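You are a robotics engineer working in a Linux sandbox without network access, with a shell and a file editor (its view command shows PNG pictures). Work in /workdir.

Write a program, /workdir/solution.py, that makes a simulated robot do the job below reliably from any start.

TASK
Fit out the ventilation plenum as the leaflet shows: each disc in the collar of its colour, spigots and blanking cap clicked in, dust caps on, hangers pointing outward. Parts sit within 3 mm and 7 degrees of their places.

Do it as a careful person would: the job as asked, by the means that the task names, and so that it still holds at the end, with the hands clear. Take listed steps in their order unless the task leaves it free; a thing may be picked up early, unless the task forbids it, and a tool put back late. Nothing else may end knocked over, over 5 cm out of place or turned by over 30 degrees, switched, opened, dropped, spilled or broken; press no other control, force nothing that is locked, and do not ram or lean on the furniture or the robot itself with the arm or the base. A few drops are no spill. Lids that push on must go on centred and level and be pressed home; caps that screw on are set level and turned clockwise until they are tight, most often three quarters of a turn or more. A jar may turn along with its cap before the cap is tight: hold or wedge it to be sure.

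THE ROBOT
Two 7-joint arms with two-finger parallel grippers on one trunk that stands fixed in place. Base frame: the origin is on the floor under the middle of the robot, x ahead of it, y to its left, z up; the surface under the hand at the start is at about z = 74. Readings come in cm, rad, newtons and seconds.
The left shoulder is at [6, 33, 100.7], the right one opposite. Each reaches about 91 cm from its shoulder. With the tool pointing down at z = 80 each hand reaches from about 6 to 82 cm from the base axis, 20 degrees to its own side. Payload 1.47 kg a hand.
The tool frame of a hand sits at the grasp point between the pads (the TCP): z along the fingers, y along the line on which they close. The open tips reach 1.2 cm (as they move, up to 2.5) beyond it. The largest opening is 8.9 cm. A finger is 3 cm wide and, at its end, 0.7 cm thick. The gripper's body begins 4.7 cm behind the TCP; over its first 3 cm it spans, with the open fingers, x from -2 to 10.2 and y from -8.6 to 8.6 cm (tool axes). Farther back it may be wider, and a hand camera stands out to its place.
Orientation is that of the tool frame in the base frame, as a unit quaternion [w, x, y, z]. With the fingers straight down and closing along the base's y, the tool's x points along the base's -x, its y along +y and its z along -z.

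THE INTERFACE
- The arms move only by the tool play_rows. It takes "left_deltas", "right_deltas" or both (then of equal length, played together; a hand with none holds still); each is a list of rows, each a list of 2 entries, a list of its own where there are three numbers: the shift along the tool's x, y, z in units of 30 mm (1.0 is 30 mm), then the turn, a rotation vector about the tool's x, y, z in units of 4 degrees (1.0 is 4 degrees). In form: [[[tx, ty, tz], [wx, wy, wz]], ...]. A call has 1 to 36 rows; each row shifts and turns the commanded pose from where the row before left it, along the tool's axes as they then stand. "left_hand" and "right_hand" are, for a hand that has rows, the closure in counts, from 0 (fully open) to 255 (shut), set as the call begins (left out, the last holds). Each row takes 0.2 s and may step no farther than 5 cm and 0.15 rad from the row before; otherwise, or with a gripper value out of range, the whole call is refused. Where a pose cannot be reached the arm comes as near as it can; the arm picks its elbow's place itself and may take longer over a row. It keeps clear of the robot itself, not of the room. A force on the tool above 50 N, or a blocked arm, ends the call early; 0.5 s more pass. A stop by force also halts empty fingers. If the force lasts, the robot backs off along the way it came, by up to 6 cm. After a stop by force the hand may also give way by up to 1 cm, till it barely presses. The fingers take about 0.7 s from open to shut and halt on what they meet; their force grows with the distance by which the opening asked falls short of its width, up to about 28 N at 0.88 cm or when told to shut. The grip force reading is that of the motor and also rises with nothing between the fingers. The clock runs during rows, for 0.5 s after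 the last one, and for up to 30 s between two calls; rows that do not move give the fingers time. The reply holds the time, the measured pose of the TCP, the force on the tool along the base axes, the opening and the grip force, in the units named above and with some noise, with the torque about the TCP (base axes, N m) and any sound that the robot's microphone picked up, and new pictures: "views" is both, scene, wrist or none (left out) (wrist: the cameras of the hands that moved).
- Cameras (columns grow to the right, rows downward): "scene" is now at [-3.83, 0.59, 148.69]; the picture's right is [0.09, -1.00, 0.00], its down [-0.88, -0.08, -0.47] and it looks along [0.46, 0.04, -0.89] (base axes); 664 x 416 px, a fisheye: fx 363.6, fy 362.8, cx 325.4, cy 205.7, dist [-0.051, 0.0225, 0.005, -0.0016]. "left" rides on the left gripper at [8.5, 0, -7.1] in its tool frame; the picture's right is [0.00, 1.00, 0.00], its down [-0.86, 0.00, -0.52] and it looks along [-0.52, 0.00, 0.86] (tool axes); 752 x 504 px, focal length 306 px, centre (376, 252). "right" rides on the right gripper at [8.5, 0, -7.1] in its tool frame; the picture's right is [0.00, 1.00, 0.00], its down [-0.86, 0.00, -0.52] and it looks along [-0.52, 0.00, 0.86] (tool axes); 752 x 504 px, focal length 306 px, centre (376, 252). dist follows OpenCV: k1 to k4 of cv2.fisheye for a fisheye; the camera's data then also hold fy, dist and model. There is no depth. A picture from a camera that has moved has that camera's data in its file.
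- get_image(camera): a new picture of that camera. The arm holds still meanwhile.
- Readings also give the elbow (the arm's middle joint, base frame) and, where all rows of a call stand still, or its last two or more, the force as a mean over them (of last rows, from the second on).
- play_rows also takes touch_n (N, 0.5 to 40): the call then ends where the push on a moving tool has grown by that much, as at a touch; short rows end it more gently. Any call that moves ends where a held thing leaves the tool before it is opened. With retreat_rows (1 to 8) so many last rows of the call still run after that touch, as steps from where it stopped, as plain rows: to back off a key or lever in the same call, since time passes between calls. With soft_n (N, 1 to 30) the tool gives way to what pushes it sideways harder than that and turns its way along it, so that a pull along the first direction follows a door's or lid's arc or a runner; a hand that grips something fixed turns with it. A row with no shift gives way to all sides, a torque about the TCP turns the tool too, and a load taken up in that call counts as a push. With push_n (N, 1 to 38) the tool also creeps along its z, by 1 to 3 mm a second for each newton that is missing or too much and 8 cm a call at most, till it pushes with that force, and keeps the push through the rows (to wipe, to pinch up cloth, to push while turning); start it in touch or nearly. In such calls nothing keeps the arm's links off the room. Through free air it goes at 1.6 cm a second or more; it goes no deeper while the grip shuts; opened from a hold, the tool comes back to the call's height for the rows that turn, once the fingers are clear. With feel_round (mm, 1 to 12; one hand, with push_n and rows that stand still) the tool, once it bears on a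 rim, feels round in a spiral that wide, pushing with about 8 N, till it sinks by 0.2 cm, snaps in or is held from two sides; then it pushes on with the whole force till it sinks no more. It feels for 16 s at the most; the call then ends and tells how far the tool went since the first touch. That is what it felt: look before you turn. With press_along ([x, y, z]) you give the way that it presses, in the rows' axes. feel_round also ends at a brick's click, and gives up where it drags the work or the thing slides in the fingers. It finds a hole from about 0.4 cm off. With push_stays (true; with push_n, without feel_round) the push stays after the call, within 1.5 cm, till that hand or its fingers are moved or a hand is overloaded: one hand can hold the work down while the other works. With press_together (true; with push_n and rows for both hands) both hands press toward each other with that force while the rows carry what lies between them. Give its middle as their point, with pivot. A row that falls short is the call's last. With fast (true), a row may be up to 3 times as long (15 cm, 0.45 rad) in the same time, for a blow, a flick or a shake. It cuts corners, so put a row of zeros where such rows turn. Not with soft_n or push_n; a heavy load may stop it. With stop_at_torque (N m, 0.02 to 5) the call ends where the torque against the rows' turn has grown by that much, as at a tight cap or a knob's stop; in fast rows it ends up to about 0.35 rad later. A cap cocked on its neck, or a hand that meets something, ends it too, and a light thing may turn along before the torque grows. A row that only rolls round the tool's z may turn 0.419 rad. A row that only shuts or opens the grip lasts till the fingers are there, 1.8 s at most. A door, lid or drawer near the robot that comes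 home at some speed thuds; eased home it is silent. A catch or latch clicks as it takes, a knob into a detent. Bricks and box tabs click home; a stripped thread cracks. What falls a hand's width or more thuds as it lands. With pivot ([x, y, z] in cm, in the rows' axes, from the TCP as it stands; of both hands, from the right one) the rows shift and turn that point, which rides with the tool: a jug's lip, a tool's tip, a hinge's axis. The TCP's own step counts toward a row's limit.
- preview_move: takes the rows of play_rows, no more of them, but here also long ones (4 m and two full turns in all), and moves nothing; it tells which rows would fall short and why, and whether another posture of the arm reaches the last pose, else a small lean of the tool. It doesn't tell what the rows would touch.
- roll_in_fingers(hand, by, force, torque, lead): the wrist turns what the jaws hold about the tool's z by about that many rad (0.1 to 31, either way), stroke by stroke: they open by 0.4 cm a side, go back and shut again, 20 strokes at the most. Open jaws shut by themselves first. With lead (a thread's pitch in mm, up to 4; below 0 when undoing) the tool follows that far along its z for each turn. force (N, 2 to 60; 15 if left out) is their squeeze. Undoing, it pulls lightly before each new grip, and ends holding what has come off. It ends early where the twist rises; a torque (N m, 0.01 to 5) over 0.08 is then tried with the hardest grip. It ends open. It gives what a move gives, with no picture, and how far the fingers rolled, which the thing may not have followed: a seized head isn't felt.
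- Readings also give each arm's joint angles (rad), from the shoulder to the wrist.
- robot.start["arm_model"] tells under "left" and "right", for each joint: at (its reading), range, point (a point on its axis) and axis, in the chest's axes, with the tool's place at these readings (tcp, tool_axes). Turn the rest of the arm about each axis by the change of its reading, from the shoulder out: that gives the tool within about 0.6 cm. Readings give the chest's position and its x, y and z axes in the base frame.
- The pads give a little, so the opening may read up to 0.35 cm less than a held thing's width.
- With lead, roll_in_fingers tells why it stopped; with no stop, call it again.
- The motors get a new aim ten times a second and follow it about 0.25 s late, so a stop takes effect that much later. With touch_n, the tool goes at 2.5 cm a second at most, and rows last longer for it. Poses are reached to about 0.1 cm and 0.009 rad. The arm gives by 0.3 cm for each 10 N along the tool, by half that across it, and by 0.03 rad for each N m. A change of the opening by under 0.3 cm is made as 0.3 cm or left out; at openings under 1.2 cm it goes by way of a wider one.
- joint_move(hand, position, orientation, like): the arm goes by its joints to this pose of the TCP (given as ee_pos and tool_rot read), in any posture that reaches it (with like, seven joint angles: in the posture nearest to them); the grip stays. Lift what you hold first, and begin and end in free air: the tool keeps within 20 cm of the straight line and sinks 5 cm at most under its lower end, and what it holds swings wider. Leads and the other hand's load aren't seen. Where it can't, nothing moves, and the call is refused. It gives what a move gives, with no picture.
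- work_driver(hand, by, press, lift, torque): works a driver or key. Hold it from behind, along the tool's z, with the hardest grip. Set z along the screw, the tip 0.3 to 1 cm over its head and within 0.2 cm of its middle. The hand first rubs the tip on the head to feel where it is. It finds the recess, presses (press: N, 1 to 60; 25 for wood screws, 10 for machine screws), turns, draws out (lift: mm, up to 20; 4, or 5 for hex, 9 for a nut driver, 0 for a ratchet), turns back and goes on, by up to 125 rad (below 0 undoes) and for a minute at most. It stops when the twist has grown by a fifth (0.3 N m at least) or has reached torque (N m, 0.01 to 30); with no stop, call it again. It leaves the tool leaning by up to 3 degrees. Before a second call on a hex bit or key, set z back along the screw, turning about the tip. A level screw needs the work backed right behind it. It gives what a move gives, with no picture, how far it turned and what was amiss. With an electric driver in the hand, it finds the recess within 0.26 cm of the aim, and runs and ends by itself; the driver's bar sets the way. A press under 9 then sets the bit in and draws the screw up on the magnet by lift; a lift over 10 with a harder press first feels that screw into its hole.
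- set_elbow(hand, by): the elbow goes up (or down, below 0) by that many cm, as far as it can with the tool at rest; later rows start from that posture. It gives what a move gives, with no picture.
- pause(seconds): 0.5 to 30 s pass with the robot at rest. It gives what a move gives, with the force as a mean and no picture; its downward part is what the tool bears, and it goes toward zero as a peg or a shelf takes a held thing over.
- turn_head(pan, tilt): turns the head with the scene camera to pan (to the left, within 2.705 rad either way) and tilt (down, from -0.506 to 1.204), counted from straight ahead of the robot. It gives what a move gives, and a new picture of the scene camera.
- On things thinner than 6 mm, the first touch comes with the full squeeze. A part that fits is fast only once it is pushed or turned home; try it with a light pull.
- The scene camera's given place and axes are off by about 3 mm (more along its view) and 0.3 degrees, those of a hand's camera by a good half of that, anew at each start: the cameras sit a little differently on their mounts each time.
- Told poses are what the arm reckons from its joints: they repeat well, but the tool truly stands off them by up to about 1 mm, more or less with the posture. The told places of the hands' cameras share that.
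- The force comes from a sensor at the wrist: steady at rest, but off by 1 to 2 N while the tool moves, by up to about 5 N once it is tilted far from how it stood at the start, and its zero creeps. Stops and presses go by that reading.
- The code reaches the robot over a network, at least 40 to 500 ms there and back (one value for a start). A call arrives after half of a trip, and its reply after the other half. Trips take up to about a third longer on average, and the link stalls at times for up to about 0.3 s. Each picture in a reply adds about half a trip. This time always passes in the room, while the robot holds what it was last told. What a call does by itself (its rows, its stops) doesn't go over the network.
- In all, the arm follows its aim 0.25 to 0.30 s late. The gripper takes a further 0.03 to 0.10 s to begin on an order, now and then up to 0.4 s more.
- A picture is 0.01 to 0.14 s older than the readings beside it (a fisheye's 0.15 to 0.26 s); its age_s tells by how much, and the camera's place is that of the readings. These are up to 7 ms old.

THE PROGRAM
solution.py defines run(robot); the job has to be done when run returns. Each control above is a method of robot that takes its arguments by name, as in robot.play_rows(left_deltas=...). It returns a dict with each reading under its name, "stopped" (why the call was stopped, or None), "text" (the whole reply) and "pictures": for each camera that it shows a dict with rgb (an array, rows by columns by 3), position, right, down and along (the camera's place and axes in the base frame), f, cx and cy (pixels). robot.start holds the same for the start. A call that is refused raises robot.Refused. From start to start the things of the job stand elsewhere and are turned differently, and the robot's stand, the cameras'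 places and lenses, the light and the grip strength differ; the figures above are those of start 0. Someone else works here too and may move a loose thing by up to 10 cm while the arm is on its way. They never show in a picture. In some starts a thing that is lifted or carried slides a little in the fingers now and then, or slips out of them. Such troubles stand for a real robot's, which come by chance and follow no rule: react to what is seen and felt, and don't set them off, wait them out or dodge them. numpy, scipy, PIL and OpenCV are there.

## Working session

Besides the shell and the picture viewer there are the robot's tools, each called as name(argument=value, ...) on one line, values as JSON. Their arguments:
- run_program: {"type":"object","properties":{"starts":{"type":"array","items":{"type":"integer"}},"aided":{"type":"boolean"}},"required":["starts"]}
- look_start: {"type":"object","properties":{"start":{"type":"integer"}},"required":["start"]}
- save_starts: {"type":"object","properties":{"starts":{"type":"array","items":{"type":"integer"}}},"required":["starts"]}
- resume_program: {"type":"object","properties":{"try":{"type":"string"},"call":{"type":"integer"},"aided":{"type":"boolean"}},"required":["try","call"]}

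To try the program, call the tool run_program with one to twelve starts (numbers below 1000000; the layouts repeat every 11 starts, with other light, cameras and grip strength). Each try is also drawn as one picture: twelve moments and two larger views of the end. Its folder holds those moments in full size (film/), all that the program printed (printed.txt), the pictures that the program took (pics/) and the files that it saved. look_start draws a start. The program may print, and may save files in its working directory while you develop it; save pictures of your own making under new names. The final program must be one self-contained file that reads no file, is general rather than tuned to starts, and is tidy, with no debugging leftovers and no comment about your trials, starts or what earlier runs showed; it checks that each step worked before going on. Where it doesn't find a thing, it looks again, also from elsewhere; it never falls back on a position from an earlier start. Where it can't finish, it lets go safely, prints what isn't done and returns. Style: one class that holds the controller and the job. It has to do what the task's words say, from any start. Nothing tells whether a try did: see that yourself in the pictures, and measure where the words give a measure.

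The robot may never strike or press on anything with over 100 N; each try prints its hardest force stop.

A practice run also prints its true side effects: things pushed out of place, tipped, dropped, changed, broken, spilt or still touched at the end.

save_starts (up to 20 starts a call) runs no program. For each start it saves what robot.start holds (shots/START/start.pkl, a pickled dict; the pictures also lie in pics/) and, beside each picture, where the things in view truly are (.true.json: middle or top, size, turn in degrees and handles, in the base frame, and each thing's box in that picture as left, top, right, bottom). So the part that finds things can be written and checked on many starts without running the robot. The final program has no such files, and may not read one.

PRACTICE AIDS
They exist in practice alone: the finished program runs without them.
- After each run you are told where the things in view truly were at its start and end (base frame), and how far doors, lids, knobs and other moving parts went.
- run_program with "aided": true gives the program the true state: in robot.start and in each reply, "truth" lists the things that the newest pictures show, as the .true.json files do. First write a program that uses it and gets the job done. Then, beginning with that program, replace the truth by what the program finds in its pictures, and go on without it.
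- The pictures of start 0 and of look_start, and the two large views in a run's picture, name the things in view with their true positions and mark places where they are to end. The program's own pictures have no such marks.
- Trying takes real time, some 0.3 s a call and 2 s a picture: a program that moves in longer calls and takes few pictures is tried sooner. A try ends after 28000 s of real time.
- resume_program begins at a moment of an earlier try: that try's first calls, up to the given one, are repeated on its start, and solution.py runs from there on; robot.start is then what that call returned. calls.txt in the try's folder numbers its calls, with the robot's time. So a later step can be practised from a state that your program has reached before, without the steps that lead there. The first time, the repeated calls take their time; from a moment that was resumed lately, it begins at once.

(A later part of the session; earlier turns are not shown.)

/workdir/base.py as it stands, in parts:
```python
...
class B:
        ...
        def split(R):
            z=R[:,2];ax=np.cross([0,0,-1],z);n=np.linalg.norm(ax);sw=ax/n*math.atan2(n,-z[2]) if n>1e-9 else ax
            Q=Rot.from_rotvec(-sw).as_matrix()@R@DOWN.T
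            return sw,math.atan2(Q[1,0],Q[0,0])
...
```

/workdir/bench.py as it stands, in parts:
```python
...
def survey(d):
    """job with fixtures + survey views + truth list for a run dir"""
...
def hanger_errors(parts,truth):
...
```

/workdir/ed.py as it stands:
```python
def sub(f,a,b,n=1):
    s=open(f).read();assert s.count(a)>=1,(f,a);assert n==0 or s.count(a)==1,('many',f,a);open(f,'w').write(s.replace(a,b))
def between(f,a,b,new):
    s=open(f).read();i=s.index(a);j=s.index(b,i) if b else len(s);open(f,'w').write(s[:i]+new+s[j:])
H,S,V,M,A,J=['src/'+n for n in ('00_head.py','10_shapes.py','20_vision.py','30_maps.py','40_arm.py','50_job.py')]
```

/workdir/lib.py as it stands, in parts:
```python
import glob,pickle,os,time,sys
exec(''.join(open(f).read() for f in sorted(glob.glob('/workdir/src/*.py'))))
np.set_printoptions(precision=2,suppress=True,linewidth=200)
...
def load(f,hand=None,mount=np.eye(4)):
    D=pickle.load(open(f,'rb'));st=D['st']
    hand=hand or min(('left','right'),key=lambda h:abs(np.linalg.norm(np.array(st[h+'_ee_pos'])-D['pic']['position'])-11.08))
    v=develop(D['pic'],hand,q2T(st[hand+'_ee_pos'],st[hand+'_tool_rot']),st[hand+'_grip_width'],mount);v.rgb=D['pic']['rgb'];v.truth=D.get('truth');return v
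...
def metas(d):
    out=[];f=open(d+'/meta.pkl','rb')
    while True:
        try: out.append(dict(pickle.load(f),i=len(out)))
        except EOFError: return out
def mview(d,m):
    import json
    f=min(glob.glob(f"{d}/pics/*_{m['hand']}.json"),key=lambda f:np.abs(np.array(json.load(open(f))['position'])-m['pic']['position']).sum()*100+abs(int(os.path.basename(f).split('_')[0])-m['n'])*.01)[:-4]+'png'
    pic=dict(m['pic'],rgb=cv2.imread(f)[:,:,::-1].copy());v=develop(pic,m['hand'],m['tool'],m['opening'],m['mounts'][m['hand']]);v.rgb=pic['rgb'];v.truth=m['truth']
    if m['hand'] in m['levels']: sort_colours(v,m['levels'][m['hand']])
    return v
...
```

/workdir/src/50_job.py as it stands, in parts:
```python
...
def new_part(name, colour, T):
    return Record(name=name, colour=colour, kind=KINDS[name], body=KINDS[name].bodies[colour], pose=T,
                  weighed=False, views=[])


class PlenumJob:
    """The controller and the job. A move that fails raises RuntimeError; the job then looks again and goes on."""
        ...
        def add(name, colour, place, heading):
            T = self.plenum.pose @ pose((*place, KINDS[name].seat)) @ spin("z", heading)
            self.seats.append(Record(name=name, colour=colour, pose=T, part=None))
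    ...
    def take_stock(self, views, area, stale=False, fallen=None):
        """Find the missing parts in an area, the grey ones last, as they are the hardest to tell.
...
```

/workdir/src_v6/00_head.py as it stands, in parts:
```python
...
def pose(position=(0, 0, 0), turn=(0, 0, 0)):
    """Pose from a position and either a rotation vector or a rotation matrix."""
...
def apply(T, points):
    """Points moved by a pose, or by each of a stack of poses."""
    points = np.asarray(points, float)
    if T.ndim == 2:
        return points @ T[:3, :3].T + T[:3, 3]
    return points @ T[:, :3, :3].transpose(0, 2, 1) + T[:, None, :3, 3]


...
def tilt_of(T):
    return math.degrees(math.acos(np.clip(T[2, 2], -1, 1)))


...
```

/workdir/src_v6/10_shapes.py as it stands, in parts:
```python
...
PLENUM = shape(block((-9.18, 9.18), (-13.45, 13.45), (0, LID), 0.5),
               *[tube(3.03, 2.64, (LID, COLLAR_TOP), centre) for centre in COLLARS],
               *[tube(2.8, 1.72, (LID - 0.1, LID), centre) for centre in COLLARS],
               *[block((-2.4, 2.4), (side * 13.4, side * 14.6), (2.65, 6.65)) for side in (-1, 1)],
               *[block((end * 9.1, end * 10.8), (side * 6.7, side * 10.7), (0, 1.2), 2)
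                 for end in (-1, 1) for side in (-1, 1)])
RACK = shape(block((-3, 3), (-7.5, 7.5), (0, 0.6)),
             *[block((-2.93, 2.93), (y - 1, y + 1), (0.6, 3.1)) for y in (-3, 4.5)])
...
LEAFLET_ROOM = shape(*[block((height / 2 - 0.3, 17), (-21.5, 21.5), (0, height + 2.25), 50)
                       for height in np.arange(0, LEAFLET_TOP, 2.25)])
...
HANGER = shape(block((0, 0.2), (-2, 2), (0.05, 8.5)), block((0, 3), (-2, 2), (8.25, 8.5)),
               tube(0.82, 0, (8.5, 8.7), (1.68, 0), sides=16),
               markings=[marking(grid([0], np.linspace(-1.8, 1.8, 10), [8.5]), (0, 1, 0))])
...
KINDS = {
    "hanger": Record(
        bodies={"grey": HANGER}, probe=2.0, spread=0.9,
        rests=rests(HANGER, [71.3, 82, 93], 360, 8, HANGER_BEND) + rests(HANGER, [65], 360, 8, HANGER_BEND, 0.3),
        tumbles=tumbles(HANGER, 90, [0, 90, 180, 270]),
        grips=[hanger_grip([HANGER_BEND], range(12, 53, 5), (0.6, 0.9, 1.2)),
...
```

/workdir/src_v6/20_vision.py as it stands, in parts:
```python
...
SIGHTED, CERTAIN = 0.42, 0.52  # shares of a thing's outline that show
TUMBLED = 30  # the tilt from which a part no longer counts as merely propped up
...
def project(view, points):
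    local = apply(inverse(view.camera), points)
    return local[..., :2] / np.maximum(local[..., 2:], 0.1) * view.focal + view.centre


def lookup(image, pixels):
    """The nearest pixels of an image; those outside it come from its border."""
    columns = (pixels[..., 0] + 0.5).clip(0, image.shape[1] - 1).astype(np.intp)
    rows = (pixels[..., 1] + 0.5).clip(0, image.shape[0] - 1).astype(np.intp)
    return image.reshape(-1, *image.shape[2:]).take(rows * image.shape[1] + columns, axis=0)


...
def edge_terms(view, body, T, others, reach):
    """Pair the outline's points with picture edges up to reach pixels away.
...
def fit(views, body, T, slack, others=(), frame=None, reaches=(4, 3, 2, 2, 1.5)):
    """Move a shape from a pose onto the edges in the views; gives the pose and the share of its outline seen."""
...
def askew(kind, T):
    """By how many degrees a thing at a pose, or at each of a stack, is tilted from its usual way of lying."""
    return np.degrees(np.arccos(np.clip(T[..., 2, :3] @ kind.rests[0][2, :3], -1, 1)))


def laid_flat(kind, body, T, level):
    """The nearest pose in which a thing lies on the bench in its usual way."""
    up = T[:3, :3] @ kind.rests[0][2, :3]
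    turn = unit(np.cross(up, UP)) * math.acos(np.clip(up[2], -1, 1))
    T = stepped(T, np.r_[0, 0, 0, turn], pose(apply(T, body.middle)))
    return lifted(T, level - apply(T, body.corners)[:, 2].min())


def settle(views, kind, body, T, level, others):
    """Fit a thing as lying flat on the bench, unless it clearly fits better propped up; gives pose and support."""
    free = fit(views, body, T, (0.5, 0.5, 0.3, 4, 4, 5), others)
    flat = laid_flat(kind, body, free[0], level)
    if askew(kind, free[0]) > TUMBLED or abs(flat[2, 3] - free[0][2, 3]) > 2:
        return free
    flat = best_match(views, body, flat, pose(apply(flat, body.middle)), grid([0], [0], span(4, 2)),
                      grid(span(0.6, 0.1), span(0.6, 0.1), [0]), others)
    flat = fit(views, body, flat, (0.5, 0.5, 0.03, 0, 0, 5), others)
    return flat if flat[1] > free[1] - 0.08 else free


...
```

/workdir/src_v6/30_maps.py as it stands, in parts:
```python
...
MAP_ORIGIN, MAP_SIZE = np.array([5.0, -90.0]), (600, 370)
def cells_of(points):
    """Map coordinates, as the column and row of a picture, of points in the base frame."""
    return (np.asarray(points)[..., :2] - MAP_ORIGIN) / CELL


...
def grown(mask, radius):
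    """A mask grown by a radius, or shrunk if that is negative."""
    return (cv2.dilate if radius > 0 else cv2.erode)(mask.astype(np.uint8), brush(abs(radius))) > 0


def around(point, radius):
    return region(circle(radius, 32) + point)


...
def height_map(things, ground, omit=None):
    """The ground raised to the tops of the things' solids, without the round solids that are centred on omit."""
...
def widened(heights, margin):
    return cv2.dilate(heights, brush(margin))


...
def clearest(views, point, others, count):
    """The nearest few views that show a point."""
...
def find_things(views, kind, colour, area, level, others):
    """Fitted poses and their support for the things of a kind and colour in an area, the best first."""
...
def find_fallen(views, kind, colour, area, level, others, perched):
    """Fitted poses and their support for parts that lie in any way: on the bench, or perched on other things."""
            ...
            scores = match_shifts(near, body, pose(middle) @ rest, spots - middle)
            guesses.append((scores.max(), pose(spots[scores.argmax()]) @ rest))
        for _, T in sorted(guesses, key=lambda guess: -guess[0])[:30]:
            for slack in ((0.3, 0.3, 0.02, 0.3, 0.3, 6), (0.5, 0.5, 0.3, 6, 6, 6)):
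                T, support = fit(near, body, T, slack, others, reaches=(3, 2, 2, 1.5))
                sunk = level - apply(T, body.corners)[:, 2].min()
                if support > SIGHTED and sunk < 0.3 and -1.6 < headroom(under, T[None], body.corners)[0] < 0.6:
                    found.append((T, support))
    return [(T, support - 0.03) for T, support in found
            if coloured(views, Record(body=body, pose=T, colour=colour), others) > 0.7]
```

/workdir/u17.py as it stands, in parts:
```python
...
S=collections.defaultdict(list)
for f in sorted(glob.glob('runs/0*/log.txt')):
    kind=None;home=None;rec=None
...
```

View /workdir/v.png

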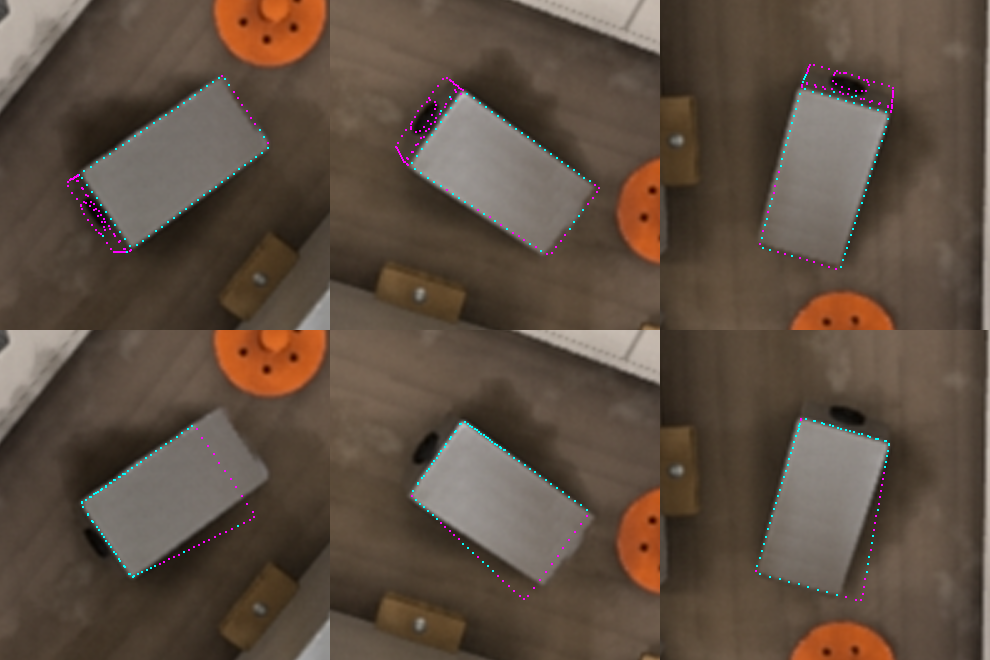

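```bash
cd /workdir && export OMP_NUM_THREADS=1 OPENBLAS_NUM_THREADS=1 && cat > u20.py <<'E'
from lib import *
def overhang(body,T,level,others):
    points=apply(T,body.edges[:,0]);tops=widened(height_map(others,np.float32(level)),0.6)
    touching=points[points[:,2]-lookup(tops,cells_of(points))<0.6,:2].astype(np.float32)
    if len(touching)<1: return 9
    return -cv2.pointPolygonTest(cv2.convexHull(touching),apply(T,body.edges[:,0].mean(0))[:2].tolist(),True)
seen=set()
for d in sorted(glob.glob('runs/01[5-9]_*')+glob.glob('runs/020_*')):
    M=metas(d)
    for f in sorted(glob.glob(d+'/state_*.pkl'),key=lambda f:int(f.split('_')[-1][:-4])):
        D=pickle.load(open(f,'rb'));fx=[Record(body=b,pose=x.pose) for b,x in zip((PLENUM,LEAFLET_ROOM,RACK),D['fixtures'])]
        ps=[new_part(q.name,q.colour,q.pose) for q in D['parts']];st=[new_part(s.name,s.colour,s.part.pose) for s in D['seats'] if s.part]
        for p in ps:
            a=float(askew(p.kind,p.pose));key=(d,tuple(p.pose[:3,3].round(2)))
            if a<3 or key in seen: continue
            seen.add(key);c=apply(p.pose,p.body.middle if p.name!='hanger' else [1.5,0,4.25])
            ts=[t for m in M if D['n']-30<=m['n']<=D['n'] for t in m['truth'] or [] if p.name in t['name'] and np.linalg.norm(c-t['centre'])<6]
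            t=ts[-1] if ts else None
            o=overhang(p.body,p.pose,fx[0].pose[2,3],fx+st+[q for q in ps if q is not p]);o2=overhang(p.body,p.pose,fx[0].pose[2,3],fx+st+[q for q in ps if q is not p and q.name!='hanger'])
            bad=t and (np.linalg.norm(c-t['centre'])>.8 or abs(tilt_of(p.pose)-t['tilt'])>8)
            if o>0 or o2>0 or bad: print(d[5:],D['n'],p.name,f'askew {a:.0f} over {o:.1f} {o2:.1f}',t and f"err {np.linalg.norm(c-t['centre']):.1f} tilt {tilt_of(p.pose):.0f}/{t['tilt']}",'BAD' if bad else '')
print(len(seen))
E
python3 u20.py
```

```text
015_start1 47 hanger askew 18 over 2.1 2.1 err 1.5 tilt 89/71 BAD
015_start2 48 hanger askew 19 over 2.0 2.0 err 1.7 tilt 90/71 BAD
018_start3 42 hanger askew 77 over 9.0 9.0 None 
018_start3 60 hanger askew 13 over 2.2 2.2 err 1.0 tilt 84/71 BAD
018_start3 71 hanger askew 19 over -1.0 -1.0 err 1.4 tilt 91/71 BAD
018_start3 120 hanger askew 16 over -1.0 -1.0 err 1.1 tilt 87/71 BAD
018_start3 125 hanger askew 19 over -1.0 -1.0 err 1.5 tilt 90/71 BAD
018_start3 159 hanger askew 61 over 1.5 1.5 err 4.9 tilt 10/71 BAD
018_start3 193 disc askew 100 over 9.0 9.0 None 
018_start3 211 disc askew 100 over 9.0 9.0 None 
018_start3 329 disc askew 67 over 9.0 9.0 None 
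018_start3 377 disc askew 88 over 0.0 0.0 None 
018_start3 395 disc askew 46 over 9.0 9.0 err 3.4 tilt 46/137 BAD
018_start3 425 blanking cap askew 100 over 0.0 0.0 None 
018_start3 441 blanking cap askew 15 over 9.0 9.0 err 5.8 tilt 15/0 BAD
018_start3 470 spigot askew 110 over 0.7 0.7 None 
018_start3 582 dust cap askew 100 over 9.0 9.0 None 
018_start3 677 dust cap askew 40 over 9.0 9.0 None 
018_start3 749 dust cap askew 40 over 9.0 9.0 None 
018_start3 780 dust cap askew 40 over 9.0 9.0 None 
018_start4 41 hanger askew 111 over 3.1 3.1 None 
018_start4 93 hanger askew 45 over 2.9 2.9 None 
018_start4 133 disc askew 100 over 9.0 9.0 None 
018_start4 256 disc askew 80 over 9.0 9.0 None 
018_start4 312 disc askew 70 over 9.0 9.0 None 
018_start4 343 blanking cap askew 90 over 0.1 0.1 None 
018_start4 359 blanking cap askew 15 over 9.0 9.0 None 
018_start4 390 spigot askew 110 over 0.7 0.7 None 
018_start6 109 disc askew 100 over 9.0 9.0 None 
018_start6 125 disc askew 95 over 9.0 9.0 None 
018_start6 216 disc askew 40 over 9.0 9.0 None 
018_start6 339 blanking cap askew 100 over 0.0 0.0 None 
018_start6 356 blanking cap askew 17 over 9.0 9.0 None 
018_start6 388 spigot askew 112 over 0.9 0.9 None 
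018_start6 525 dust cap askew 100 over 9.0 9.0 None 
018_start6 548 dust cap askew 174 over -0.2 -0.2 err 3.0 tilt 174/0 BAD
018_start6 561 dust cap askew 142 over -1.7 -1.7 err 3.4 tilt 142/119 BAD
018_start6 611 dust cap askew 60 over 0.3 0.3 None 
019_start11 42 hanger askew 111 over 3.1 3.1 None 
019_start11 99 hanger askew 45 over 2.9 2.9 err 4.8 tilt 26/71 BAD
019_start11 130 disc askew 95 over 9.0 9.0 None 
019_start11 148 disc askew 95 over 0.8 0.8 None 
019_start11 220 disc askew 68 over 0.5 0.5 None 
019_start11 249 blanking cap askew 95 over 0.2 0.2 None 
019_start11 294 blanking cap askew 15 over 9.0 9.0 None 
019_start11 323 spigot askew 112 over 0.9 0.9 None 
019_start11 521 dust cap askew 50 over 0.8 0.8 None 
019_start11 552 dust cap askew 88 over 0.3 0.3 None 
019_start11 569 dust cap askew 30 over 9.0 9.0 None 
019_start11 616 dust cap askew 90 over 0.2 0.2 None 
019_start11 634 dust cap askew 30 over 9.0 9.0 None 
019_start15 41 hanger askew 111 over 3.1 3.1 None 
019_start15 48 hanger askew 170 over -1.9 -1.9 err 0.8 tilt 98/90 BAD
019_start15 57 hanger askew 58 over 4.1 4.1 None 
019_start15 180 hanger askew 61 over 9.0 9.0 None 
019_start15 210 disc askew 90 over 9.0 9.0 None 
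019_start15 227 disc askew 93 over 9.0 9.0 None 
019_start15 257 disc askew 70 over 9.0 9.0 None 
019_start15 338 disc askew 28 over 9.0 9.0 None 
019_start15 369 blanking cap askew 90 over 0.1 0.1 None 
019_start15 385 blanking cap askew 15 over 9.0 9.0 None 
019_start15 415 spigot askew 110 over 0.7 0.7 None 
019_start15 431 spigot askew 104 over 9.0 9.0 None 
019_start15 578 dust cap askew 100 over 9.0 9.0 None 
019_start15 616 dust cap askew 178 over -0.3 -0.3 err 2.5 tilt 178/121 BAD
019_start15 655 dust cap askew 60 over 0.3 0.3 None 
019_start15 719 dust cap askew 70 over -0.1 -0.1 err 2.7 tilt 70/0 BAD
019_start18 40 hanger askew 67 over 0.9 0.9 None 
019_start18 132 disc askew 100 over 9.0 9.0 None 
019_start18 149 disc askew 95 over 9.0 9.0 None 
019_start18 221 disc askew 51 over 9.0 9.0 err 5.3 tilt 51/0 BAD
019_start18 251 blanking cap askew 100 over 9.0 9.0 None 
019_start18 278 blanking cap askew 25 over 9.0 9.0 None 
019_start18 311 spigot askew 112 over 0.9 0.9 None 
019_start18 329 spigot askew 105 over 9.0 9.0 None 
019_start18 447 dust cap askew 95 over 9.0 9.0 None 
019_start18 481 dust cap askew 141 over -1.7 -1.7 err 4.1 tilt 141/119 BAD
019_start18 520 dust cap askew 50 over 0.8 0.8 None 
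019_start18 581 dust cap askew 60 over 0.3 0.3 None 
019_start18 597 dust cap askew 15 over 9.0 9.0 None 
020_start13 49 hanger askew 22 over 1.9 1.9 err 1.7 tilt 93/71 BAD
020_start13 109 hanger askew 22 over 1.9 1.9 err 1.3 tilt 93/71 BAD
200
```

```bash
cd /workdir && grep -l "from fall" *.py; cat bench.py | head -40; for f in $(grep -l "from fall" *.py | tail -2); do echo "-- $f"; cat $f; done
```

```text
t13.py
t14.py
t3.py
t4.py
t5.py
from lib import *
import itertools
class R: Refused=KeyError
def survey(d):
    """job with fixtures + survey views + truth list for a run dir"""
    k=int(d.split('start')[1]);r=R();r.start=pickle.load(open(f'shots/{k%11}/start.pkl','rb'));J=PlenumJob(r)
    if '005_' in d:
        vs=[load(f) for f in sorted(glob.glob(d+'/s_*.pkl'))]+[J.view_from(r.start['pictures'][h],h) for h in SIDES]
        for h in SIDES:
            b=bench_level([v for v in vs if v.hand==h])
            for v in vs:
                if v.hand==h: sort_colours(v,b)
        T,m=calibrate(vs,find_plenum(vs),J.mounts);T2,J.bench,L,rack,cols,_=pickle.load(open(f'w{k}.pkl','rb'))
        J.plenum=Record(body=PLENUM,pose=T);J.fixtures=[J.plenum,Record(body=LEAFLET_ROOM,pose=L),Record(body=RACK,pose=rack)];J.list_seats(cols)
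    else:
        f=min(glob.glob(d+'/state_*.pkl'),key=lambda f:int(f.split('_')[-1][:-4]));D=pickle.load(open(f,'rb'))
        vs=[mview(d,dict(m,mounts=D['mounts'],levels=D['levels'])) for m in metas(d) if m['n']<=D['n']]
        for h in SIDES:
            import json
            pic=json.load(open(f'{d}/pics/000_{h}.json'));pic=dict(pic,rgb=cv2.imread(f'{d}/pics/000_{h}.png')[:,:,::-1].copy())
            try:
                told=pose(pic['position'],np.array([pic[a] for a in ('right','down','along')]).T);tool=told@inverse(inverse(vs[0].tool)@vs[0].told)
                v=develop(pic,h,tool,8.88,D['mounts'][h]);v.rgb=pic['rgb'];sort_colours(v,D['levels'][h]);vs.append(v)
            except KeyError as e: print('no',e,pic.keys())
        J.fixtures=D['fixtures'];J.plenum=J.fixtures[0];J.seats=D['seats'];J.bench=np.unpackbits(D['bench']).reshape(MAP_SIZE)>0;J.mounts=D['mounts']
    truth={}
    for v in vs:
        for t in getattr(v,'truth',None) or []: truth[(t['name'],round(t['centre'][0]/1.),round(t['centre'][1]/1.))]=t
    return J,vs,list(truth.values())
def hanger_errors(parts,truth):
    out=[]
    for t in truth:
        if 'hanger' not in t['name']: continue
        hs=[p for p in parts if p.name=='hanger']
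        if not hs: out.append('MISSED');continue
        p=min(hs,key=lambda p:np.linalg.norm(apply(p.pose,[1.5,0,4.25])-t['centre']));e=apply(p.pose,[1.5,0,4.25])-t['centre']
        dy=(yaw(p.pose)-t['yaw']+180)%360-180
        out.append(f"{'BAD ' if np.linalg.norm(e)>.8 or abs(tilt_of(p.pose)-t['tilt'])>6 else ''}{np.round(t['centre'][:2])} e{np.round(e,1)} y{dy:.0f} t{tilt_of(p.pose):.0f}/{t['tilt']}")
    return out
DIRS=sorted(glob.glob('runs/005_*'))+sorted(glob.glob('runs/007_*'))+sorted(glob.glob('runs/009_*'))
-- t4.py
from fall import *
def flat(body,tilt,roll,step=10): return [resting(body,spin('z',h)@spin('y',tilt)@spin('z',roll),body.middle) for h in range(0,360,step)]
ST={'disc':flat(DISC,136.5,0),'dust cap':flat(DUST_CAP,144,90)+flat(DUST_CAP,180,0,30)+flat(DUST_CAP,0,0,30),'blanking cap':flat(BLANKING_CAP,146,90)+flat(BLANKING_CAP,180,0,30),'hanger':flat(HANGER,90,180,8),'spigot':flat(SPIGOT,94,0)+flat(SPIGOT,0,0,360)}
ims=[]
for c in cases():
    if f'{c.d[-1]}/{c.n}' not in sys.argv[1:]: continue
    vs=c.views();kind=KINDS[c.name];body=kind.bodies[c.colour]
    t=min(c.truth,key=lambda t:(t['tilt']==0)*50+np.linalg.norm(np.array(t['centre'])-c.p));m=np.r_[t['centre'][:2],c.level]
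    near=clearest(vs,m+2*UP,c.others,4);sh=grid(span(1.2,.2),span(1.2,.2),[0])
    sc=np.array([match_shifts(near,body,pose(m)@r,sh) for r in ST[c.name]]);i,j=np.unravel_index(sc.argmax(),sc.shape)
    T,s=fit(near,body,pose(m+sh[j])@ST[c.name][i],(.5,.5,.3,4,4,5),c.others)
    print(c.d[-1],c.n,c.name,len(vs),len(near),round(sc.max(),2),round(s,2),apply(T,body.middle),round(tilt_of(T)),t['centre'],t['tilt'])
    for v in (near+near+near)[:3]: ims.append(draw(v,[(body,T)],None,260,260,3,c.others,mask=True))
sheet('v.png',ims,6)
-- t5.py
from fall import *
def flat(body,tilt,roll,step=10): return [resting(body,spin('z',h)@spin('y',tilt)@spin('z',roll),body.middle) for h in range(0,360,step)]
ST={'disc':flat(DISC,136.5,0),'dust cap':flat(DUST_CAP,144,90),'spigot':flat(SPIGOT,94,0)}
for c in cases():
    if f'{c.d[-1]}/{c.n}' not in sys.argv[1:]: continue
    vs=c.views();kind=KINDS[c.name];body=kind.bodies[c.colour]
    t=min(c.truth,key=lambda t:(t['tilt']==0)*50+np.linalg.norm(np.array(t['centre'])-c.p));m=np.r_[t['centre'][:2],c.level]
    near=clearest(vs,m+2*UP,c.others,4);sh=grid(span(.4,.2),span(.4,.2),[0])
    sc=np.array([match_shifts(near,body,pose(m)@r,sh) for r in ST[c.name]]);i,j=np.unravel_index(sc.argmax(),sc.shape)
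    T,s=fit(near,body,pose(m+sh[j])@ST[c.name][i],(.5,.5,.3,4,4,5),c.others)
    area=around(c.p,28)&c.bench
    tinted=colour_map(vs,c.colour,area,c.level+1.5,c.others)>.4;tinted = grown(grown(grown(tinted, 0.6), -1.2), 1.2)
    print(c.d[-1],c.n,c.name,'sup',round(s,2),'in tint',lookup(tinted,cells_of(m)),'unexpl sup',round(fit([unexplained(v,c.others) for v in near],body,T,(.5,.5,.3,4,4,5),c.others)[1],2))
    for blur in (0,.8,1.5):
      soft=[unexplained(v,c.others,blur) for v in vs]
      for places in tiles(points_of(tinted& (np.indices(MAP_SIZE).sum(0) % 2 == 0),c.level)):
        if np.linalg.norm(places-m,axis=1).min()>.5: continue
        mid=places.mean(0);nr=clearest(soft,mid+2.5*UP,c.others,3);G=[]
        for rest in kind.tumbles:
            s=match_shifts(nr,body,pose(mid)@rest,places-mid);G.append((pose(places[s.argmax()])@rest,s.max()))
        G=list(distinct(G,body,1,20));ok=[(k,round(g[1],2)) for k,g in enumerate(G) if g[0][:3,2]@T[:3,2]>.97 and np.linalg.norm(apply(g[0],body.middle)-apply(T,body.middle))<.7]
        print('  blur',blur,'tile',len(places),'off',np.round(np.linalg.norm(mid-m),1),'views',len(nr),'top',[(round(g[1],2),round(tilt_of(g[0]))) for g in G[:4]],'true rank',ok[:2])
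```

```bash
cd /workdir && cat t13.py t14.py; tail -n +41 bench.py; grep -l "from bench" *.py
```

```text
from fall import *
# whole take_stock on the drop data
class R: Refused=KeyError
r=R();r.start=pickle.load(open('shots/0/start.pkl','rb'))
if __name__=='__main__':
    ims=[];k=int(sys.argv[1]);only=sys.argv[2:]
    for i,c in enumerate(cases()):
        if i%2!=k or only and not any(o in c.name or o==f'{c.d[-1]}/{c.n}' for o in only): continue
        D=pickle.load(open(min(glob.glob(c.d+'/state_*.pkl'),key=lambda f:int(f.split('_')[-1][:-4])),'rb'))
        J=PlenumJob(r);J.bench=c.bench;J.plenum=c.others[0];J.fixtures=[o for o in c.others if not hasattr(o,'name')];J.parts=[o for o in c.others if hasattr(o,'name')]
        J.seats=[];left=[(p.name,p.colour) for p in J.parts]+[(c.name,c.colour)]
        for s in D['seats']:
            if (s.name,s.colour) in left: left.remove((s.name,s.colour));J.seats.append(s)
        old=list(J.parts);vs=c.views();t0=time.process_time();sups={};adm=J.admit
        def admit(name,colour,found,least):
            for T,s in found: sups[T.tobytes()]=s
            adm(name,colour,found,least)
        J.admit=admit
        J.take_stock(vs,around(c.p,26),around(c.p,16),c.name)
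        new=[p for p in J.parts if not any(o.name==p.name and np.linalg.norm(middle_of(o)-middle_of(p))<1 and abs(tilt_of(o.pose)-tilt_of(p.pose))<8 for o in old)]
        lost=[o for o in old if not any(o.name==p.name and np.linalg.norm(middle_of(o)-middle_of(p))<1 and abs(tilt_of(o.pose)-tilt_of(p.pose))<8 for p in J.parts)]
        if lost: print('  LOST',[(o.name,middle_of(o)) for o in lost])
        if any(p.name!=c.name for p in new): print('  NEW',[(o.name,middle_of(o)) for o in new])
        report(c,[(p.pose,sups[p.pose.tobytes()]) for p in new if p.name==c.name],vs,time.process_time()-t0,ims)
    sheet(f'v{k}.png',ims,6)
from fall import *
ims=[]
for c in cases():
    p={'5/235':(44.5,-28.1,76.7),'5/253':(44.5,-28.1,76.7),'6/163':(47.6,-42.2,76.7),'4/182':(31.7,-8.2,76.9)}.get(f'{c.d[-1]}/{c.n}')
    if not p: continue
    vs=c.views();p=np.array(p)
    print(c.d,c.n,{(t['name'],tuple(t['centre']),t['tilt']) for m in c.ms for t in m['truth'] or [] if np.linalg.norm(p-t['centre'])<8})
    others=[o for o in c.others if np.linalg.norm(middle_of(o)-p)>2.5]
    near=clearest(vs,p,others,3);out=[]
    for tilt in (0,180):
        T=pose((p[0],p[1],c.level))@resting(SPIGOT,spin('y',tilt),SPIGOT.middle)
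        T,s=fit(near,SPIGOT,T,(0.3,0.3,0.02,.3,.3,6),others,reaches=(3,2,2,1.5));T2,s2=fit(near,SPIGOT,T,(0.5,0.5,0.3,6,6,6),others,reaches=(3,2,2,1.5));out.append((round(s,2),round(s2,2)))
        ims.append(draw(near[0],[(SPIGOT,T)],None,300,300,4,others))
    ims.append(draw(near[0],[],project(near[0],p),300,300,4,others))
    print(np.array(out).tolist())
sheet('v.png',ims,3)
if __name__=='__main__':
    for d in sys.argv[1:] or DIRS:
        J,vs,truth=survey(d);t0=time.time();J.take_stock(vs,J.bench)
        miss=[(s.colour,s.name) for s in J.seats if J.missing(s.name,s.colour)]
        print(d[5:],len(J.parts),set(miss) or '',' | '.join(hanger_errors(J.parts,truth)),f'{time.time()-t0:.0f}s',flush=True)
u8.py
u9.py
```

```bash
cd /workdir && export OMP_NUM_THREADS=1 OPENBLAS_NUM_THREADS=1 && cat > u21.py <<'E'
from bench import *
# replay the hanger searches of the survey and of each look_around in normal runs
dirs=sys.argv[1:]
for d in dirs:
    M=metas(d);fs=sorted(glob.glob(d+'/state_*.pkl'),key=lambda f:int(f.split('_')[-1][:-4]))
    J,vs,truth=survey(d);J.fixtures=[Record(body=b,pose=f.pose) for b,f in zip((PLENUM,LEAFLET_ROOM,RACK),J.fixtures)];J.plenum=J.fixtures[0]
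    J.take_stock(vs,J.bench);print(d[5:],'survey',len(J.parts),' | '.join(hanger_errors(J.parts,truth)),flush=True)
    for f0,f1 in zip(fs,fs[1:]):
        D0,D=(pickle.load(open(f,'rb')) for f in (f0,f1))
        ms=[m for m in M if D0['n']<m['n']<=D['n'] and 'look_around' in m['stack']]
        if not ms or all(s.part for s in D0['seats'] if s.name=='hanger'): continue
        J.parts=[new_part(q.name,q.colour,q.pose) for q in D0['parts']];J.seats=D['seats']
        for s in J.seats: s.part=s.part and new_part(s.name,s.colour,s.part.pose)
        vs=[mview(d,m) for m in ms];p=np.mean([apply(v.camera,[0,0,36]) for v in vs],0);p[2]=74
        J.take_stock(vs,around(p,26),around(p,16),'hanger')
        tr={(round(t['centre'][0]),round(t['centre'][1])):t for m in ms for t in m['truth'] if np.linalg.norm(p-t['centre'])<16 and t['centre'][2]<79}
        print('   ',D['n'],' | '.join(hanger_errors(J.parts,tr.values())),flush=True)
E
cat > runb.sh <<'E'
(python3 u21.py runs/015_start1 runs/015_start2 runs/020_start12 runs/020_start13; python3 t13.py 0) > $1_0.txt 2>&1 &
(python3 u21.py runs/020_start14 runs/020_start16 runs/020_start17 runs/020_start19 runs/015_start7 runs/015_start8 runs/015_start0; python3 t13.py 1) > $1_1.txt 2>&1; wait
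E
sed -i 's/def admit(name,colour,found,least):/def admit(views,name,colour,found,least):/; s/adm(name,colour,found,least)/adm(views,name,colour,found,least)/' t13.py
bash runb.sh old; cat old_0.txt old_1.txt | cut -c1-220
```

```text
Traceback (most recent call last):
  File "/workdir/u21.py", line 6, in <module>
    J,vs,truth=survey(d);J.fixtures=[Record(body=b,pose=f.pose) for b,f in zip((PLENUM,LEAFLET_ROOM,RACK),J.fixtures)];J.plenum=J.fixtures[0]
               ~~~~~~^^^
  File "/workdir/bench.py", line 17, in survey
    vs=[mview(d,dict(m,mounts=D['mounts'],levels=D['levels'])) for m in metas(d) if m['n']<=D['n']]
        ~~~~~^^^^^^^^^^^^^^^^^^^^^^^^^^^^^^^^^^^^^^^^^^^^^^^^^
  File "/workdir/lib.py", line 35, in mview
    f=min(glob.glob(f"{d}/pics/*_{m['hand']}.json"),key=lambda f:np.abs(np.array(json.load(open(f))['position'])-m['pic']['position']).sum()*100+abs(int(os.path.basename(f).split('_')[0])-m['n'])*.01)[:-4]+'png'
      ~~~^^^^^^^^^^^^^^^^^^^^^^^^^^^^^^^^^^^^^^^^^^^^^^^^^^^^^^^^^^^^^^^^^^^^^^^^^^^^^^^^^^^^^^^^^^^^^^^^^^^^^^^^^^^^^^^^^^^^^^^^^^^^^^^^^^^^^^^^^^^^^^^^^^^^^^^^^^^^^^^^^^^^^^^^^^^^^^^^^^^^^^^^^^^^^^^
ValueError: min() iterable argument is empty
Traceback (most recent call last):
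  File "/workdir/t13.py", line 14, in <module>
    old=list(J.parts);vs=c.views();t0=time.process_time();sups={};adm=J.admit
                         ~~~~~~~^^
  File "/workdir/fall.py", line 21, in <lambda>
    yield Record(d=d,n=ms[0]['n'],name=name,colour=colour,mode=mode,p=p,others=others,bench=bench,ms=ms,truth=truth,level=D['fixtures'][0].pose[2,3],views=lambda d=d,ms=ms:[mview(d,m) for m in ms])
                                                                                                                                                                             ~~~~~^^^^^
  File "/workdir/lib.py", line 35, in mview
    f=min(glob.glob(f"{d}/pics/*_{m['hand']}.json"),key=lambda f:np.abs(np.array(json.load(open(f))['position'])-m['pic']['position']).sum()*100+abs(int(os.path.basename(f).split('_')[0])-m['n'])*.01)[:-4]+'png'
      ~~~^^^^^^^^^^^^^^^^^^^^^^^^^^^^^^^^^^^^^^^^^^^^^^^^^^^^^^^^^^^^^^^^^^^^^^^^^^^^^^^^^^^^^^^^^^^^^^^^^^^^^^^^^^^^^^^^^^^^^^^^^^^^^^^^^^^^^^^^^^^^^^^^^^^^^^^^^^^^^^^^^^^^^^^^^^^^^^^^^^^^^^^^^^^^^^^
ValueError: min() iterable argument is empty
020_start14 survey 18 [ 76. -34.] e[ 0.2  0.2 -0.2] y0 t71/67 | [ 72. -17.] e[ 0.1  0.1 -0. ] y0 t71/71
    43 [ 76. -17.] e[ 0.1  0.1 -0. ] y0 t71/71
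020_start16 survey 18 [ 66. -28.] e[-0.2  0.2 -0.3] y1 t71/75 | [ 48. -29.] e[ 0.1  0.3 -0. ] y1 t71/71
020_start17 survey 18 [ 56. -15.] e[-0.1  0.  -0.3] y7 t69/71 | [ 43. -18.] e[ 0.1 -0.2 -0.2] y6 t82/82
    46 [ 52. -17.] e[-0.2 -0.1 -0. ] y-0 t71/71 | [ 43. -18.] e[ 0.2 -0.3  0.1] y9 t82/82
020_start19 survey 18 [73.  2.] e[0.2 0.3 0. ] y-0 t71/71 | [ 49. -28.] e[-0.2 -0.1  0. ] y0 t71/71
Traceback (most recent call last):
  File "/workdir/u21.py", line 6, in <module>
    J,vs,truth=survey(d);J.fixtures=[Record(body=b,pose=f.pose) for b,f in zip((PLENUM,LEAFLET_ROOM,RACK),J.fixtures)];J.plenum=J.fixtures[0]
               ~~~~~~^^^
  File "/workdir/bench.py", line 17, in survey
    vs=[mview(d,dict(m,mounts=D['mounts'],levels=D['levels'])) for m in metas(d) if m['n']<=D['n']]
        ~~~~~^^^^^^^^^^^^^^^^^^^^^^^^^^^^^^^^^^^^^^^^^^^^^^^^^
  File "/workdir/lib.py", line 35, in mview
    f=min(glob.glob(f"{d}/pics/*_{m['hand']}.json"),key=lambda f:np.abs(np.array(json.load(open(f))['position'])-m['pic']['position']).sum()*100+abs(int(os.path.basename(f).split('_')[0])-m['n'])*.01)[:-4]+'png'
      ~~~^^^^^^^^^^^^^^^^^^^^^^^^^^^^^^^^^^^^^^^^^^^^^^^^^^^^^^^^^^^^^^^^^^^^^^^^^^^^^^^^^^^^^^^^^^^^^^^^^^^^^^^^^^^^^^^^^^^^^^^^^^^^^^^^^^^^^^^^^^^^^^^^^^^^^^^^^^^^^^^^^^^^^^^^^^^^^^^^^^^^^^^^^^^^^^^
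ValueError: min() iterable argument is empty
Traceback (most recent call last):
  File "/workdir/t13.py", line 14, in <module>
    old=list(J.parts);vs=c.views();t0=time.process_time();sups={};adm=J.admit
                         ~~~~~~~^^
  File "/workdir/fall.py", line 21, in <lambda>
    yield Record(d=d,n=ms[0]['n'],name=name,colour=colour,mode=mode,p=p,others=others,bench=bench,ms=ms,truth=truth,level=D['fixtures'][0].pose[2,3],views=lambda d=d,ms=ms:[mview(d,m) for m in ms])
                                                                                                                                                                             ~~~~~^^^^^
  File "/workdir/lib.py", line 35, in mview
    f=min(glob.glob(f"{d}/pics/*_{m['hand']}.json"),key=lambda f:np.abs(np.array(json.load(open(f))['position'])-m['pic']['position']).sum()*100+abs(int(os.path.basename(f).split('_')[0])-m['n'])*.01)[:-4]+'png'
      ~~~^^^^^^^^^^^^^^^^^^^^^^^^^^^^^^^^^^^^^^^^^^^^^^^^^^^^^^^^^^^^^^^^^^^^^^^^^^^^^^^^^^^^^^^^^^^^^^^^^^^^^^^^^^^^^^^^^^^^^^^^^^^^^^^^^^^^^^^^^^^^^^^^^^^^^^^^^^^^^^^^^^^^^^^^^^^^^^^^^^^^^^^^^^^^^^^
ValueError: min() iterable argument is empty
```

```bash
cd /workdir && for d in runs/*; do echo -n "$d:$(ls $d/pics 2>/dev/null | wc -l) "; done; echo; df -h /workdir | tail -1; du -sh runs
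```

```text
runs/002_start1:2 runs/003_start0:0 runs/004_start0:0 runs/005_start0:0 runs/005_start1:0 runs/005_start10:0 runs/005_start2:0 runs/005_start3:0 runs/005_start4:0 runs/005_start5:0 runs/005_start6:0 runs/005_start7:0 runs/005_start8:0 runs/005_start9:0 runs/006_start0:0 runs/007_start4:0 runs/007_start5:0 runs/008_start4:0 runs/009_start1:0 runs/009_start10:0 runs/009_start2:0 runs/009_start3:0 runs/009_start6:0 runs/009_start9:0 runs/010_start2:0 runs/011_start2:0 runs/012_start2:0 runs/013_start2:0 runs/014_start2:0 runs/015_start0:0 runs/015_start1:0 runs/015_start2:0 runs/015_start7:0 runs/015_start8:0 runs/016_start4:0 runs/016_start5:0 runs/016_start6:0 runs/017_start7:0 runs/018_start3:426 runs/018_start4:448 runs/018_start6:338 runs/019_start11:320 runs/019_start15:368 runs/019_start18:298 runs/020_start12:158 runs/020_start13:182 runs/020_start14:150 runs/020_start16:140 runs/020_start17:150 runs/020_start19:150 runs/021_start12:2 
/dev/vda        252G  3.4G   78G   5% /
1.9G	runs
```

```bash
cd /workdir && export OMP_NUM_THREADS=1 OPENBLAS_NUM_THREADS=1 && cat > e11.py <<'E'
from ed import *
sub(V, '''    free = fit(views, body, T, (0.5, 0.5, 0.3, 4, 4, 5), others)
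    flat = laid_flat(kind, body, free[0], level)
    if askew(kind, free[0]) > TUMBLED or abs(flat[2, 3] - free[0][2, 3]) > 2:
        return free
''', '''    T, support = fit(views, body, T, (0.5, 0.5, 0.3, 4, 4, 5), others)
    free, flat = (T, credited(body, T, support, height_map(others, np.float32(level)))), laid_flat(kind, body, T, level)
    if askew(kind, T) > TUMBLED or abs(flat[2, 3] - T[2, 3]) > 2:
        return free
''')
sub(V, '''def settle(views''', '''def credited(body, T, support, heights):
    """The support of a fit, marked down if nothing on a height map would hold the thing up in that pose."""
    points = apply(T, body.edges[:, 0])
    feet = points[points[:, 2] - lookup(widened(heights, 0.6), cells_of(points)) < 0.6, :2].astype(np.float32)
    if len(feet) and cv2.pointPolygonTest(cv2.convexHull(feet), points.mean(0)[:2].tolist(), True) > -1.2:
        return support
    return min(support, SIGHTED + 0.4 * (support - SIGHTED))


def settle(views''')
sub(M, '''    return [(T, support - 0.03) for T, support in found
''', '''    return [(T, credited(body, T, support, tops) - 0.03) for T, support in found
''')
E
cp -r src src_old && python3 e11.py && cat > u22.py <<'E'
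import sys,glob,pickle,os,time,re
src=sys.argv[1]
exec(open('lib.py').read().replace('/workdir/src/',f'/workdir/{src}/'))
class R: Refused=KeyError
r=R();r.start=pickle.load(open('shots/0/start.pkl','rb'))
for d in sys.argv[2:]:
    M=metas(d);fs=sorted(glob.glob(d+'/state_*.pkl'),key=lambda f:int(f.split('_')[-1][:-4]))
    names={int(l[:4]):m.group(1) for l in open(d+'/log.txt') for m in [re.search(r' look_around\((.*)\)',l)] if m}
    for f0,f1 in zip(fs,fs[1:]):
        D0,D=(pickle.load(open(f,'rb')) for f in (f0,f1))
        ms=[m for m in M if D0['n']<m['n']<=D['n'] and 'look_around' in m['stack']]
        if len(ms)<2: continue
        name=names[max(n for n in names if n<=ms[0]['n'])]
        J=PlenumJob(r);J.fixtures=[Record(body=b,pose=f.pose) for b,f in zip((PLENUM,LEAFLET_ROOM,RACK),D['fixtures'])];J.plenum=J.fixtures[0];J.bench=np.unpackbits(D['bench']).reshape(MAP_SIZE)>0
        J.parts=[new_part(q.name,q.colour,q.pose) for q in D0['parts']];J.seats=D['seats']
        for s in J.seats: s.part=s.part and new_part(s.name,s.colour,s.part.pose)
        vs=[mview(d,m) for m in ms];p=np.mean([v.camera[:3,3]+v.camera[:3,2]*(74-v.camera[2,3])/v.camera[2,2] for v in vs],0)
        J.take_stock(vs,around(p,26),around(p,16),name)
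        tr={(round(t['centre'][0]),round(t['centre'][1])):t for m in ms for t in m['truth'] if name in t['name'] and np.linalg.norm((p-t['centre'])[:2])<16 and t['centre'][2]<80}
        out=[]
        for t in tr.values():
            mid=lambda q:apply(q.pose,q.body.middle if name!='hanger' else [1.5,0,4.25])
            q=min([q for q in J.parts if q.name==name],key=lambda q:np.linalg.norm(mid(q)-t['centre']),default=None)
            if not q: out.append('MISS');continue
            e=np.linalg.norm(mid(q)-t['centre']);out.append(f"{'BAD ' if e>.8 or abs(tilt_of(q.pose)-t['tilt'])>8 else ''}e{e:.1f} t{tilt_of(q.pose):.0f}/{t['tilt']}")
        print(d[5:],D['n'],name,' | '.join(out),flush=True)
E
D="runs/020_start13 runs/020_start12 runs/020_start14 runs/020_start17 runs/018_start3 runs/019_start11 runs/019_start15 runs/019_start18 runs/018_start4"
python3 u22.py src_old $D > old.txt 2>&1 & python3 u22.py src $D > new.txt 2>&1; wait; wc -l old.txt new.txt; grep -c "BAD\|MISS" old.txt new.txt; diff old.txt new.txt; echo; grep "BAD\|MISS" new.txt
```

```text
Still running in the background as job /tmp/bash_jobs.1000/7d6858d9cbbc (pid 2984).
```

```bash
cat /tmp/bash_jobs.1000/7d6858d9cbbc/stdout /tmp/bash_jobs.1000/7d6858d9cbbc/stderr
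```

```text
  150 old.txt
  150 new.txt
  300 total
old.txt:13
new.txt:13
1c1
< 020_start13 49 hanger BAD e1.7 t93/71 | e0.3 t71/71
---
> 020_start13 49 hanger BAD e4.3 t137/71 | e0.3 t71/71
11c11
< 018_start3 60 hanger BAD e1.0 t84/71
---
> 018_start3 60 hanger BAD e3.1 t116/71

020_start13 49 hanger BAD e4.3 t137/71 | e0.3 t71/71
018_start3 60 hanger BAD e3.1 t116/71
018_start3 71 hanger BAD e1.4 t91/71
018_start3 125 hanger BAD e1.5 t90/71
018_start3 218 disc BAD e23.9 t135/137
018_start3 286 disc BAD e23.9 t135/137
018_start3 307 disc BAD e23.9 t135/137
018_start3 711 dust cap BAD e0.1 t0/144
019_start15 48 hanger BAD e0.8 t98/90
019_start15 64 hanger e0.3 t71/71 | BAD e1.4 t71/90
019_start15 539 spigot BAD e19.5 t94/0
018_start4 783 dust cap e0.1 t0/0 | BAD e18.1 t0/180
018_start4 793 dust cap e0.1 t0/0 | BAD e18.1 t0/180
```

```bash
cd /workdir && export OMP_NUM_THREADS=1 OPENBLAS_NUM_THREADS=1 && cp src/20_vision.py src_v6/20_vision_credited.txt && cp src_old/*.py src/ && cat > u23.py <<'E'
from lib import *
import re
class R: Refused=KeyError
r=R();r.start=pickle.load(open('shots/0/start.pkl','rb'))
def feats(views,body,T,others):
    sup=n=dsup=dn=0;fill=[]
    for v in views:
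        t=edge_terms(v,body,T,others,1.5)
        if not len(t.points): continue
        px=project(v,t.points);d=np.linalg.norm(px[:,None]-px,axis=2);w=1/np.exp(-(d/2.5)**2).sum(1)
        sup+=t.support.sum();n+=len(w);dsup+=t.support@w;dn+=w.sum()
    return sup/(n+10),dsup/(dn+7),dsup/len(views),dn/len(views)
def over(body,T,level,others):
    points=apply(T,body.edges[:,0]);tops=widened(height_map(others,np.float32(level)),0.6)
    touching=points[points[:,2]-lookup(tops,cells_of(points))<0.6,:2].astype(np.float32)
    return 9 if len(touching)<1 else -cv2.pointPolygonTest(cv2.convexHull(touching),points.mean(0)[:2].tolist(),True)
OUT=[]
for d in sys.argv[2:]:
    M=metas(d);fs=sorted(glob.glob(d+'/state_*.pkl'),key=lambda f:int(f.split('_')[-1][:-4]))
    names={int(l[:4]):m.group(1) for l in open(d+'/log.txt') for m in [re.search(r' look_around\((.*)\)',l)] if m}
    for f0,f1 in zip(fs,fs[1:]):
        D0,D=(pickle.load(open(f,'rb')) for f in (f0,f1))
        ms=[m for m in M if D0['n']<m['n']<=D['n'] and 'look_around' in m['stack']]
        if len(ms)<2: continue
        name=names[max(n for n in names if n<=ms[0]['n'])]
        if name!='hanger': continue
        fx=[Record(body=b,pose=f.pose) for b,f in zip((PLENUM,LEAFLET_ROOM,RACK),D['fixtures'])];bench=np.unpackbits(D['bench']).reshape(MAP_SIZE)>0;level=fx[0].pose[2,3]
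        others=fx+[new_part(q.name,q.colour,q.pose) for q in D['parts'] if q.name!=name]+[new_part(s.name,s.colour,s.part.pose) for s in D['seats'] if s.part]
        vs=[mview(d,m) for m in ms];p=np.mean([v.camera[:3,3]+v.camera[:3,2]*(74-v.camera[2,3])/v.camera[2,2] for v in vs],0)
        k=KINDS[name];area=around(p,26)&grown(bench,-1);C=[];_fit=fit;log=[]
        def fit(*a,**kw):
            o=_fit(*a,**kw);log.append(o);return o
        find_things(vs,k,'grey',area,level,others);C=[('u',T,s) for T,s in log if s>.3];fit=_fit
        C+=[('f',T,s+.03) for T,s in find_fallen(vs,k,'grey',area,level,others,False)]
        tr={(round(t['centre'][0]),round(t['centre'][1])):t for m in ms for t in m['truth'] if name in t['name'] and np.linalg.norm((p-t['centre'])[:2])<16 and t['centre'][2]<80}
        for t in tr.values():
            rows=[]
            for src,T,s in C:
                e=np.linalg.norm(apply(T,[1.5,0,4.25])-t['centre'])
                if e<5.5: rows.append(dict(src=src,e=e,dt=abs(tilt_of(T)-t['tilt']),askew=float(askew(k,T)),s=s,f=feats(clearest(vs,apply(T,HANGER.middle),others,3) or vs,HANGER,T,others),over=over(HANGER,T,level,others)))
            OUT.append((d[5:],D['n'],t['tilt'],rows))
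pickle.dump(OUT,open(sys.argv[1],'wb'))
E
python3 u23.py c0.pkl runs/020_start13 runs/020_start12 runs/020_start14 runs/020_start17 runs/018_start3 runs/019_start11 runs/018_start6 & python3 u23.py c1.pkl runs/019_start15 runs/019_start18 runs/018_start4; wait
cat > u24.py <<'E'
import pickle,numpy as np
O=pickle.load(open('c0.pkl','rb'))+pickle.load(open('c1.pkl','rb'))
good=lambda r:r['e']<.8 and r['dt']<8
R={'share':lambda r:r['s']-.03*(r['src']=='f')+.08*(r['askew']<.01),
'dedup':lambda r:r['f'][1]-.03*(r['src']=='f')+.08*(r['askew']<.01),
'dedup0':lambda r:r['f'][1],
'len':lambda r:r['f'][2]/100,
'net':lambda r:(r['f'][2]-.3*r['f'][3])/50,
'net45':lambda r:(r['f'][2]-.45*r['f'][3])/50,
}
for k,f in R.items():
    bad=[];ms=[]
    for d,n,t,rows in O:
        g=[f(r) for r in rows if good(r)];b=[f(r) for r in rows if not(r['e']<1.1 and r['dt']<11)]
        if not g: bad.append(f'{d[-4:]}/{n}:none');continue
        m=max(g)-max(b,default=-1);ms.append(m)
        if m<0.02: bad.append(f'{d[-4:]}/{n}t{t}:{m:.2f}')
    print(k,len(O),np.round(np.percentile(ms,[10,25,50]),2),bad)
E
python3 u24.py
```

```text
share 38 [-0.03  0.01  0.06] ['rt13/49t71:-0.15', 'rt13/75t71:-0.02', 'rt13/116t71:-0.03', 'rt14/43t71:-0.01', 'art3/60t71:-0.25', 'art3/71t71:-0.24', 'art3/125:none', 'art6/46t71:0.00', 'rt15/48t90:0.02', 'rt15/64:none', 'rt15/112t71:-0.00', 'rt18/62t71:-0.02']
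dedup 38 [-0.01  0.01  0.07] ['rt12/44t71:-0.03', 'rt14/43t71:0.01', 'rt17/46t71:-0.00', 'art3/60t71:-0.18', 'art3/71t71:-0.08', 'art3/125:none', 'art6/46t71:-0.02', 'art6/46t82:0.01', 'rt15/64:none', 'rt15/77t71:0.01', 'rt18/62t71:-0.01', 'rt18/76t71:-0.00']
dedup0 38 [-0.01  0.01  0.07] ['rt12/44t71:-0.03', 'rt14/43t71:0.01', 'rt17/46t71:-0.00', 'art3/60t71:-0.18', 'art3/71t71:-0.08', 'art3/125:none', 'art6/46t71:-0.02', 'art6/46t82:0.01', 'rt15/64:none', 'rt15/77t71:0.01', 'rt18/62t71:-0.01', 'rt18/76t71:-0.00']
len 38 [0.   0.02 0.05] ['rt12/44t71:-0.00', 'rt14/43t71:0.01', 'art3/60t71:-0.08', 'art3/71t71:-0.00', 'art3/125:none', 'art6/46t82:0.02', 'rt15/64:none', 'rt15/77t71:-0.01', 'rt18/47t71:0.00']
net 38 [0.01 0.04 0.09] ['rt12/44t71:-0.02', 'rt14/43t71:0.02', 'art3/60t71:-0.19', 'art3/71t71:-0.04', 'art3/125:none', 'rt15/64:none', 'rt15/77t71:-0.01']
net45 38 [0.   0.02 0.1 ] ['rt12/44t71:-0.03', 'rt14/43t71:0.02', 'art3/60t71:-0.20', 'art3/71t71:-0.07', 'art3/125:none', 'art6/46t71:0.01', 'art6/46t82:0.02', 'rt15/64:none', 'rt15/77t71:-0.00', 'rt18/76t71:0.01']
```

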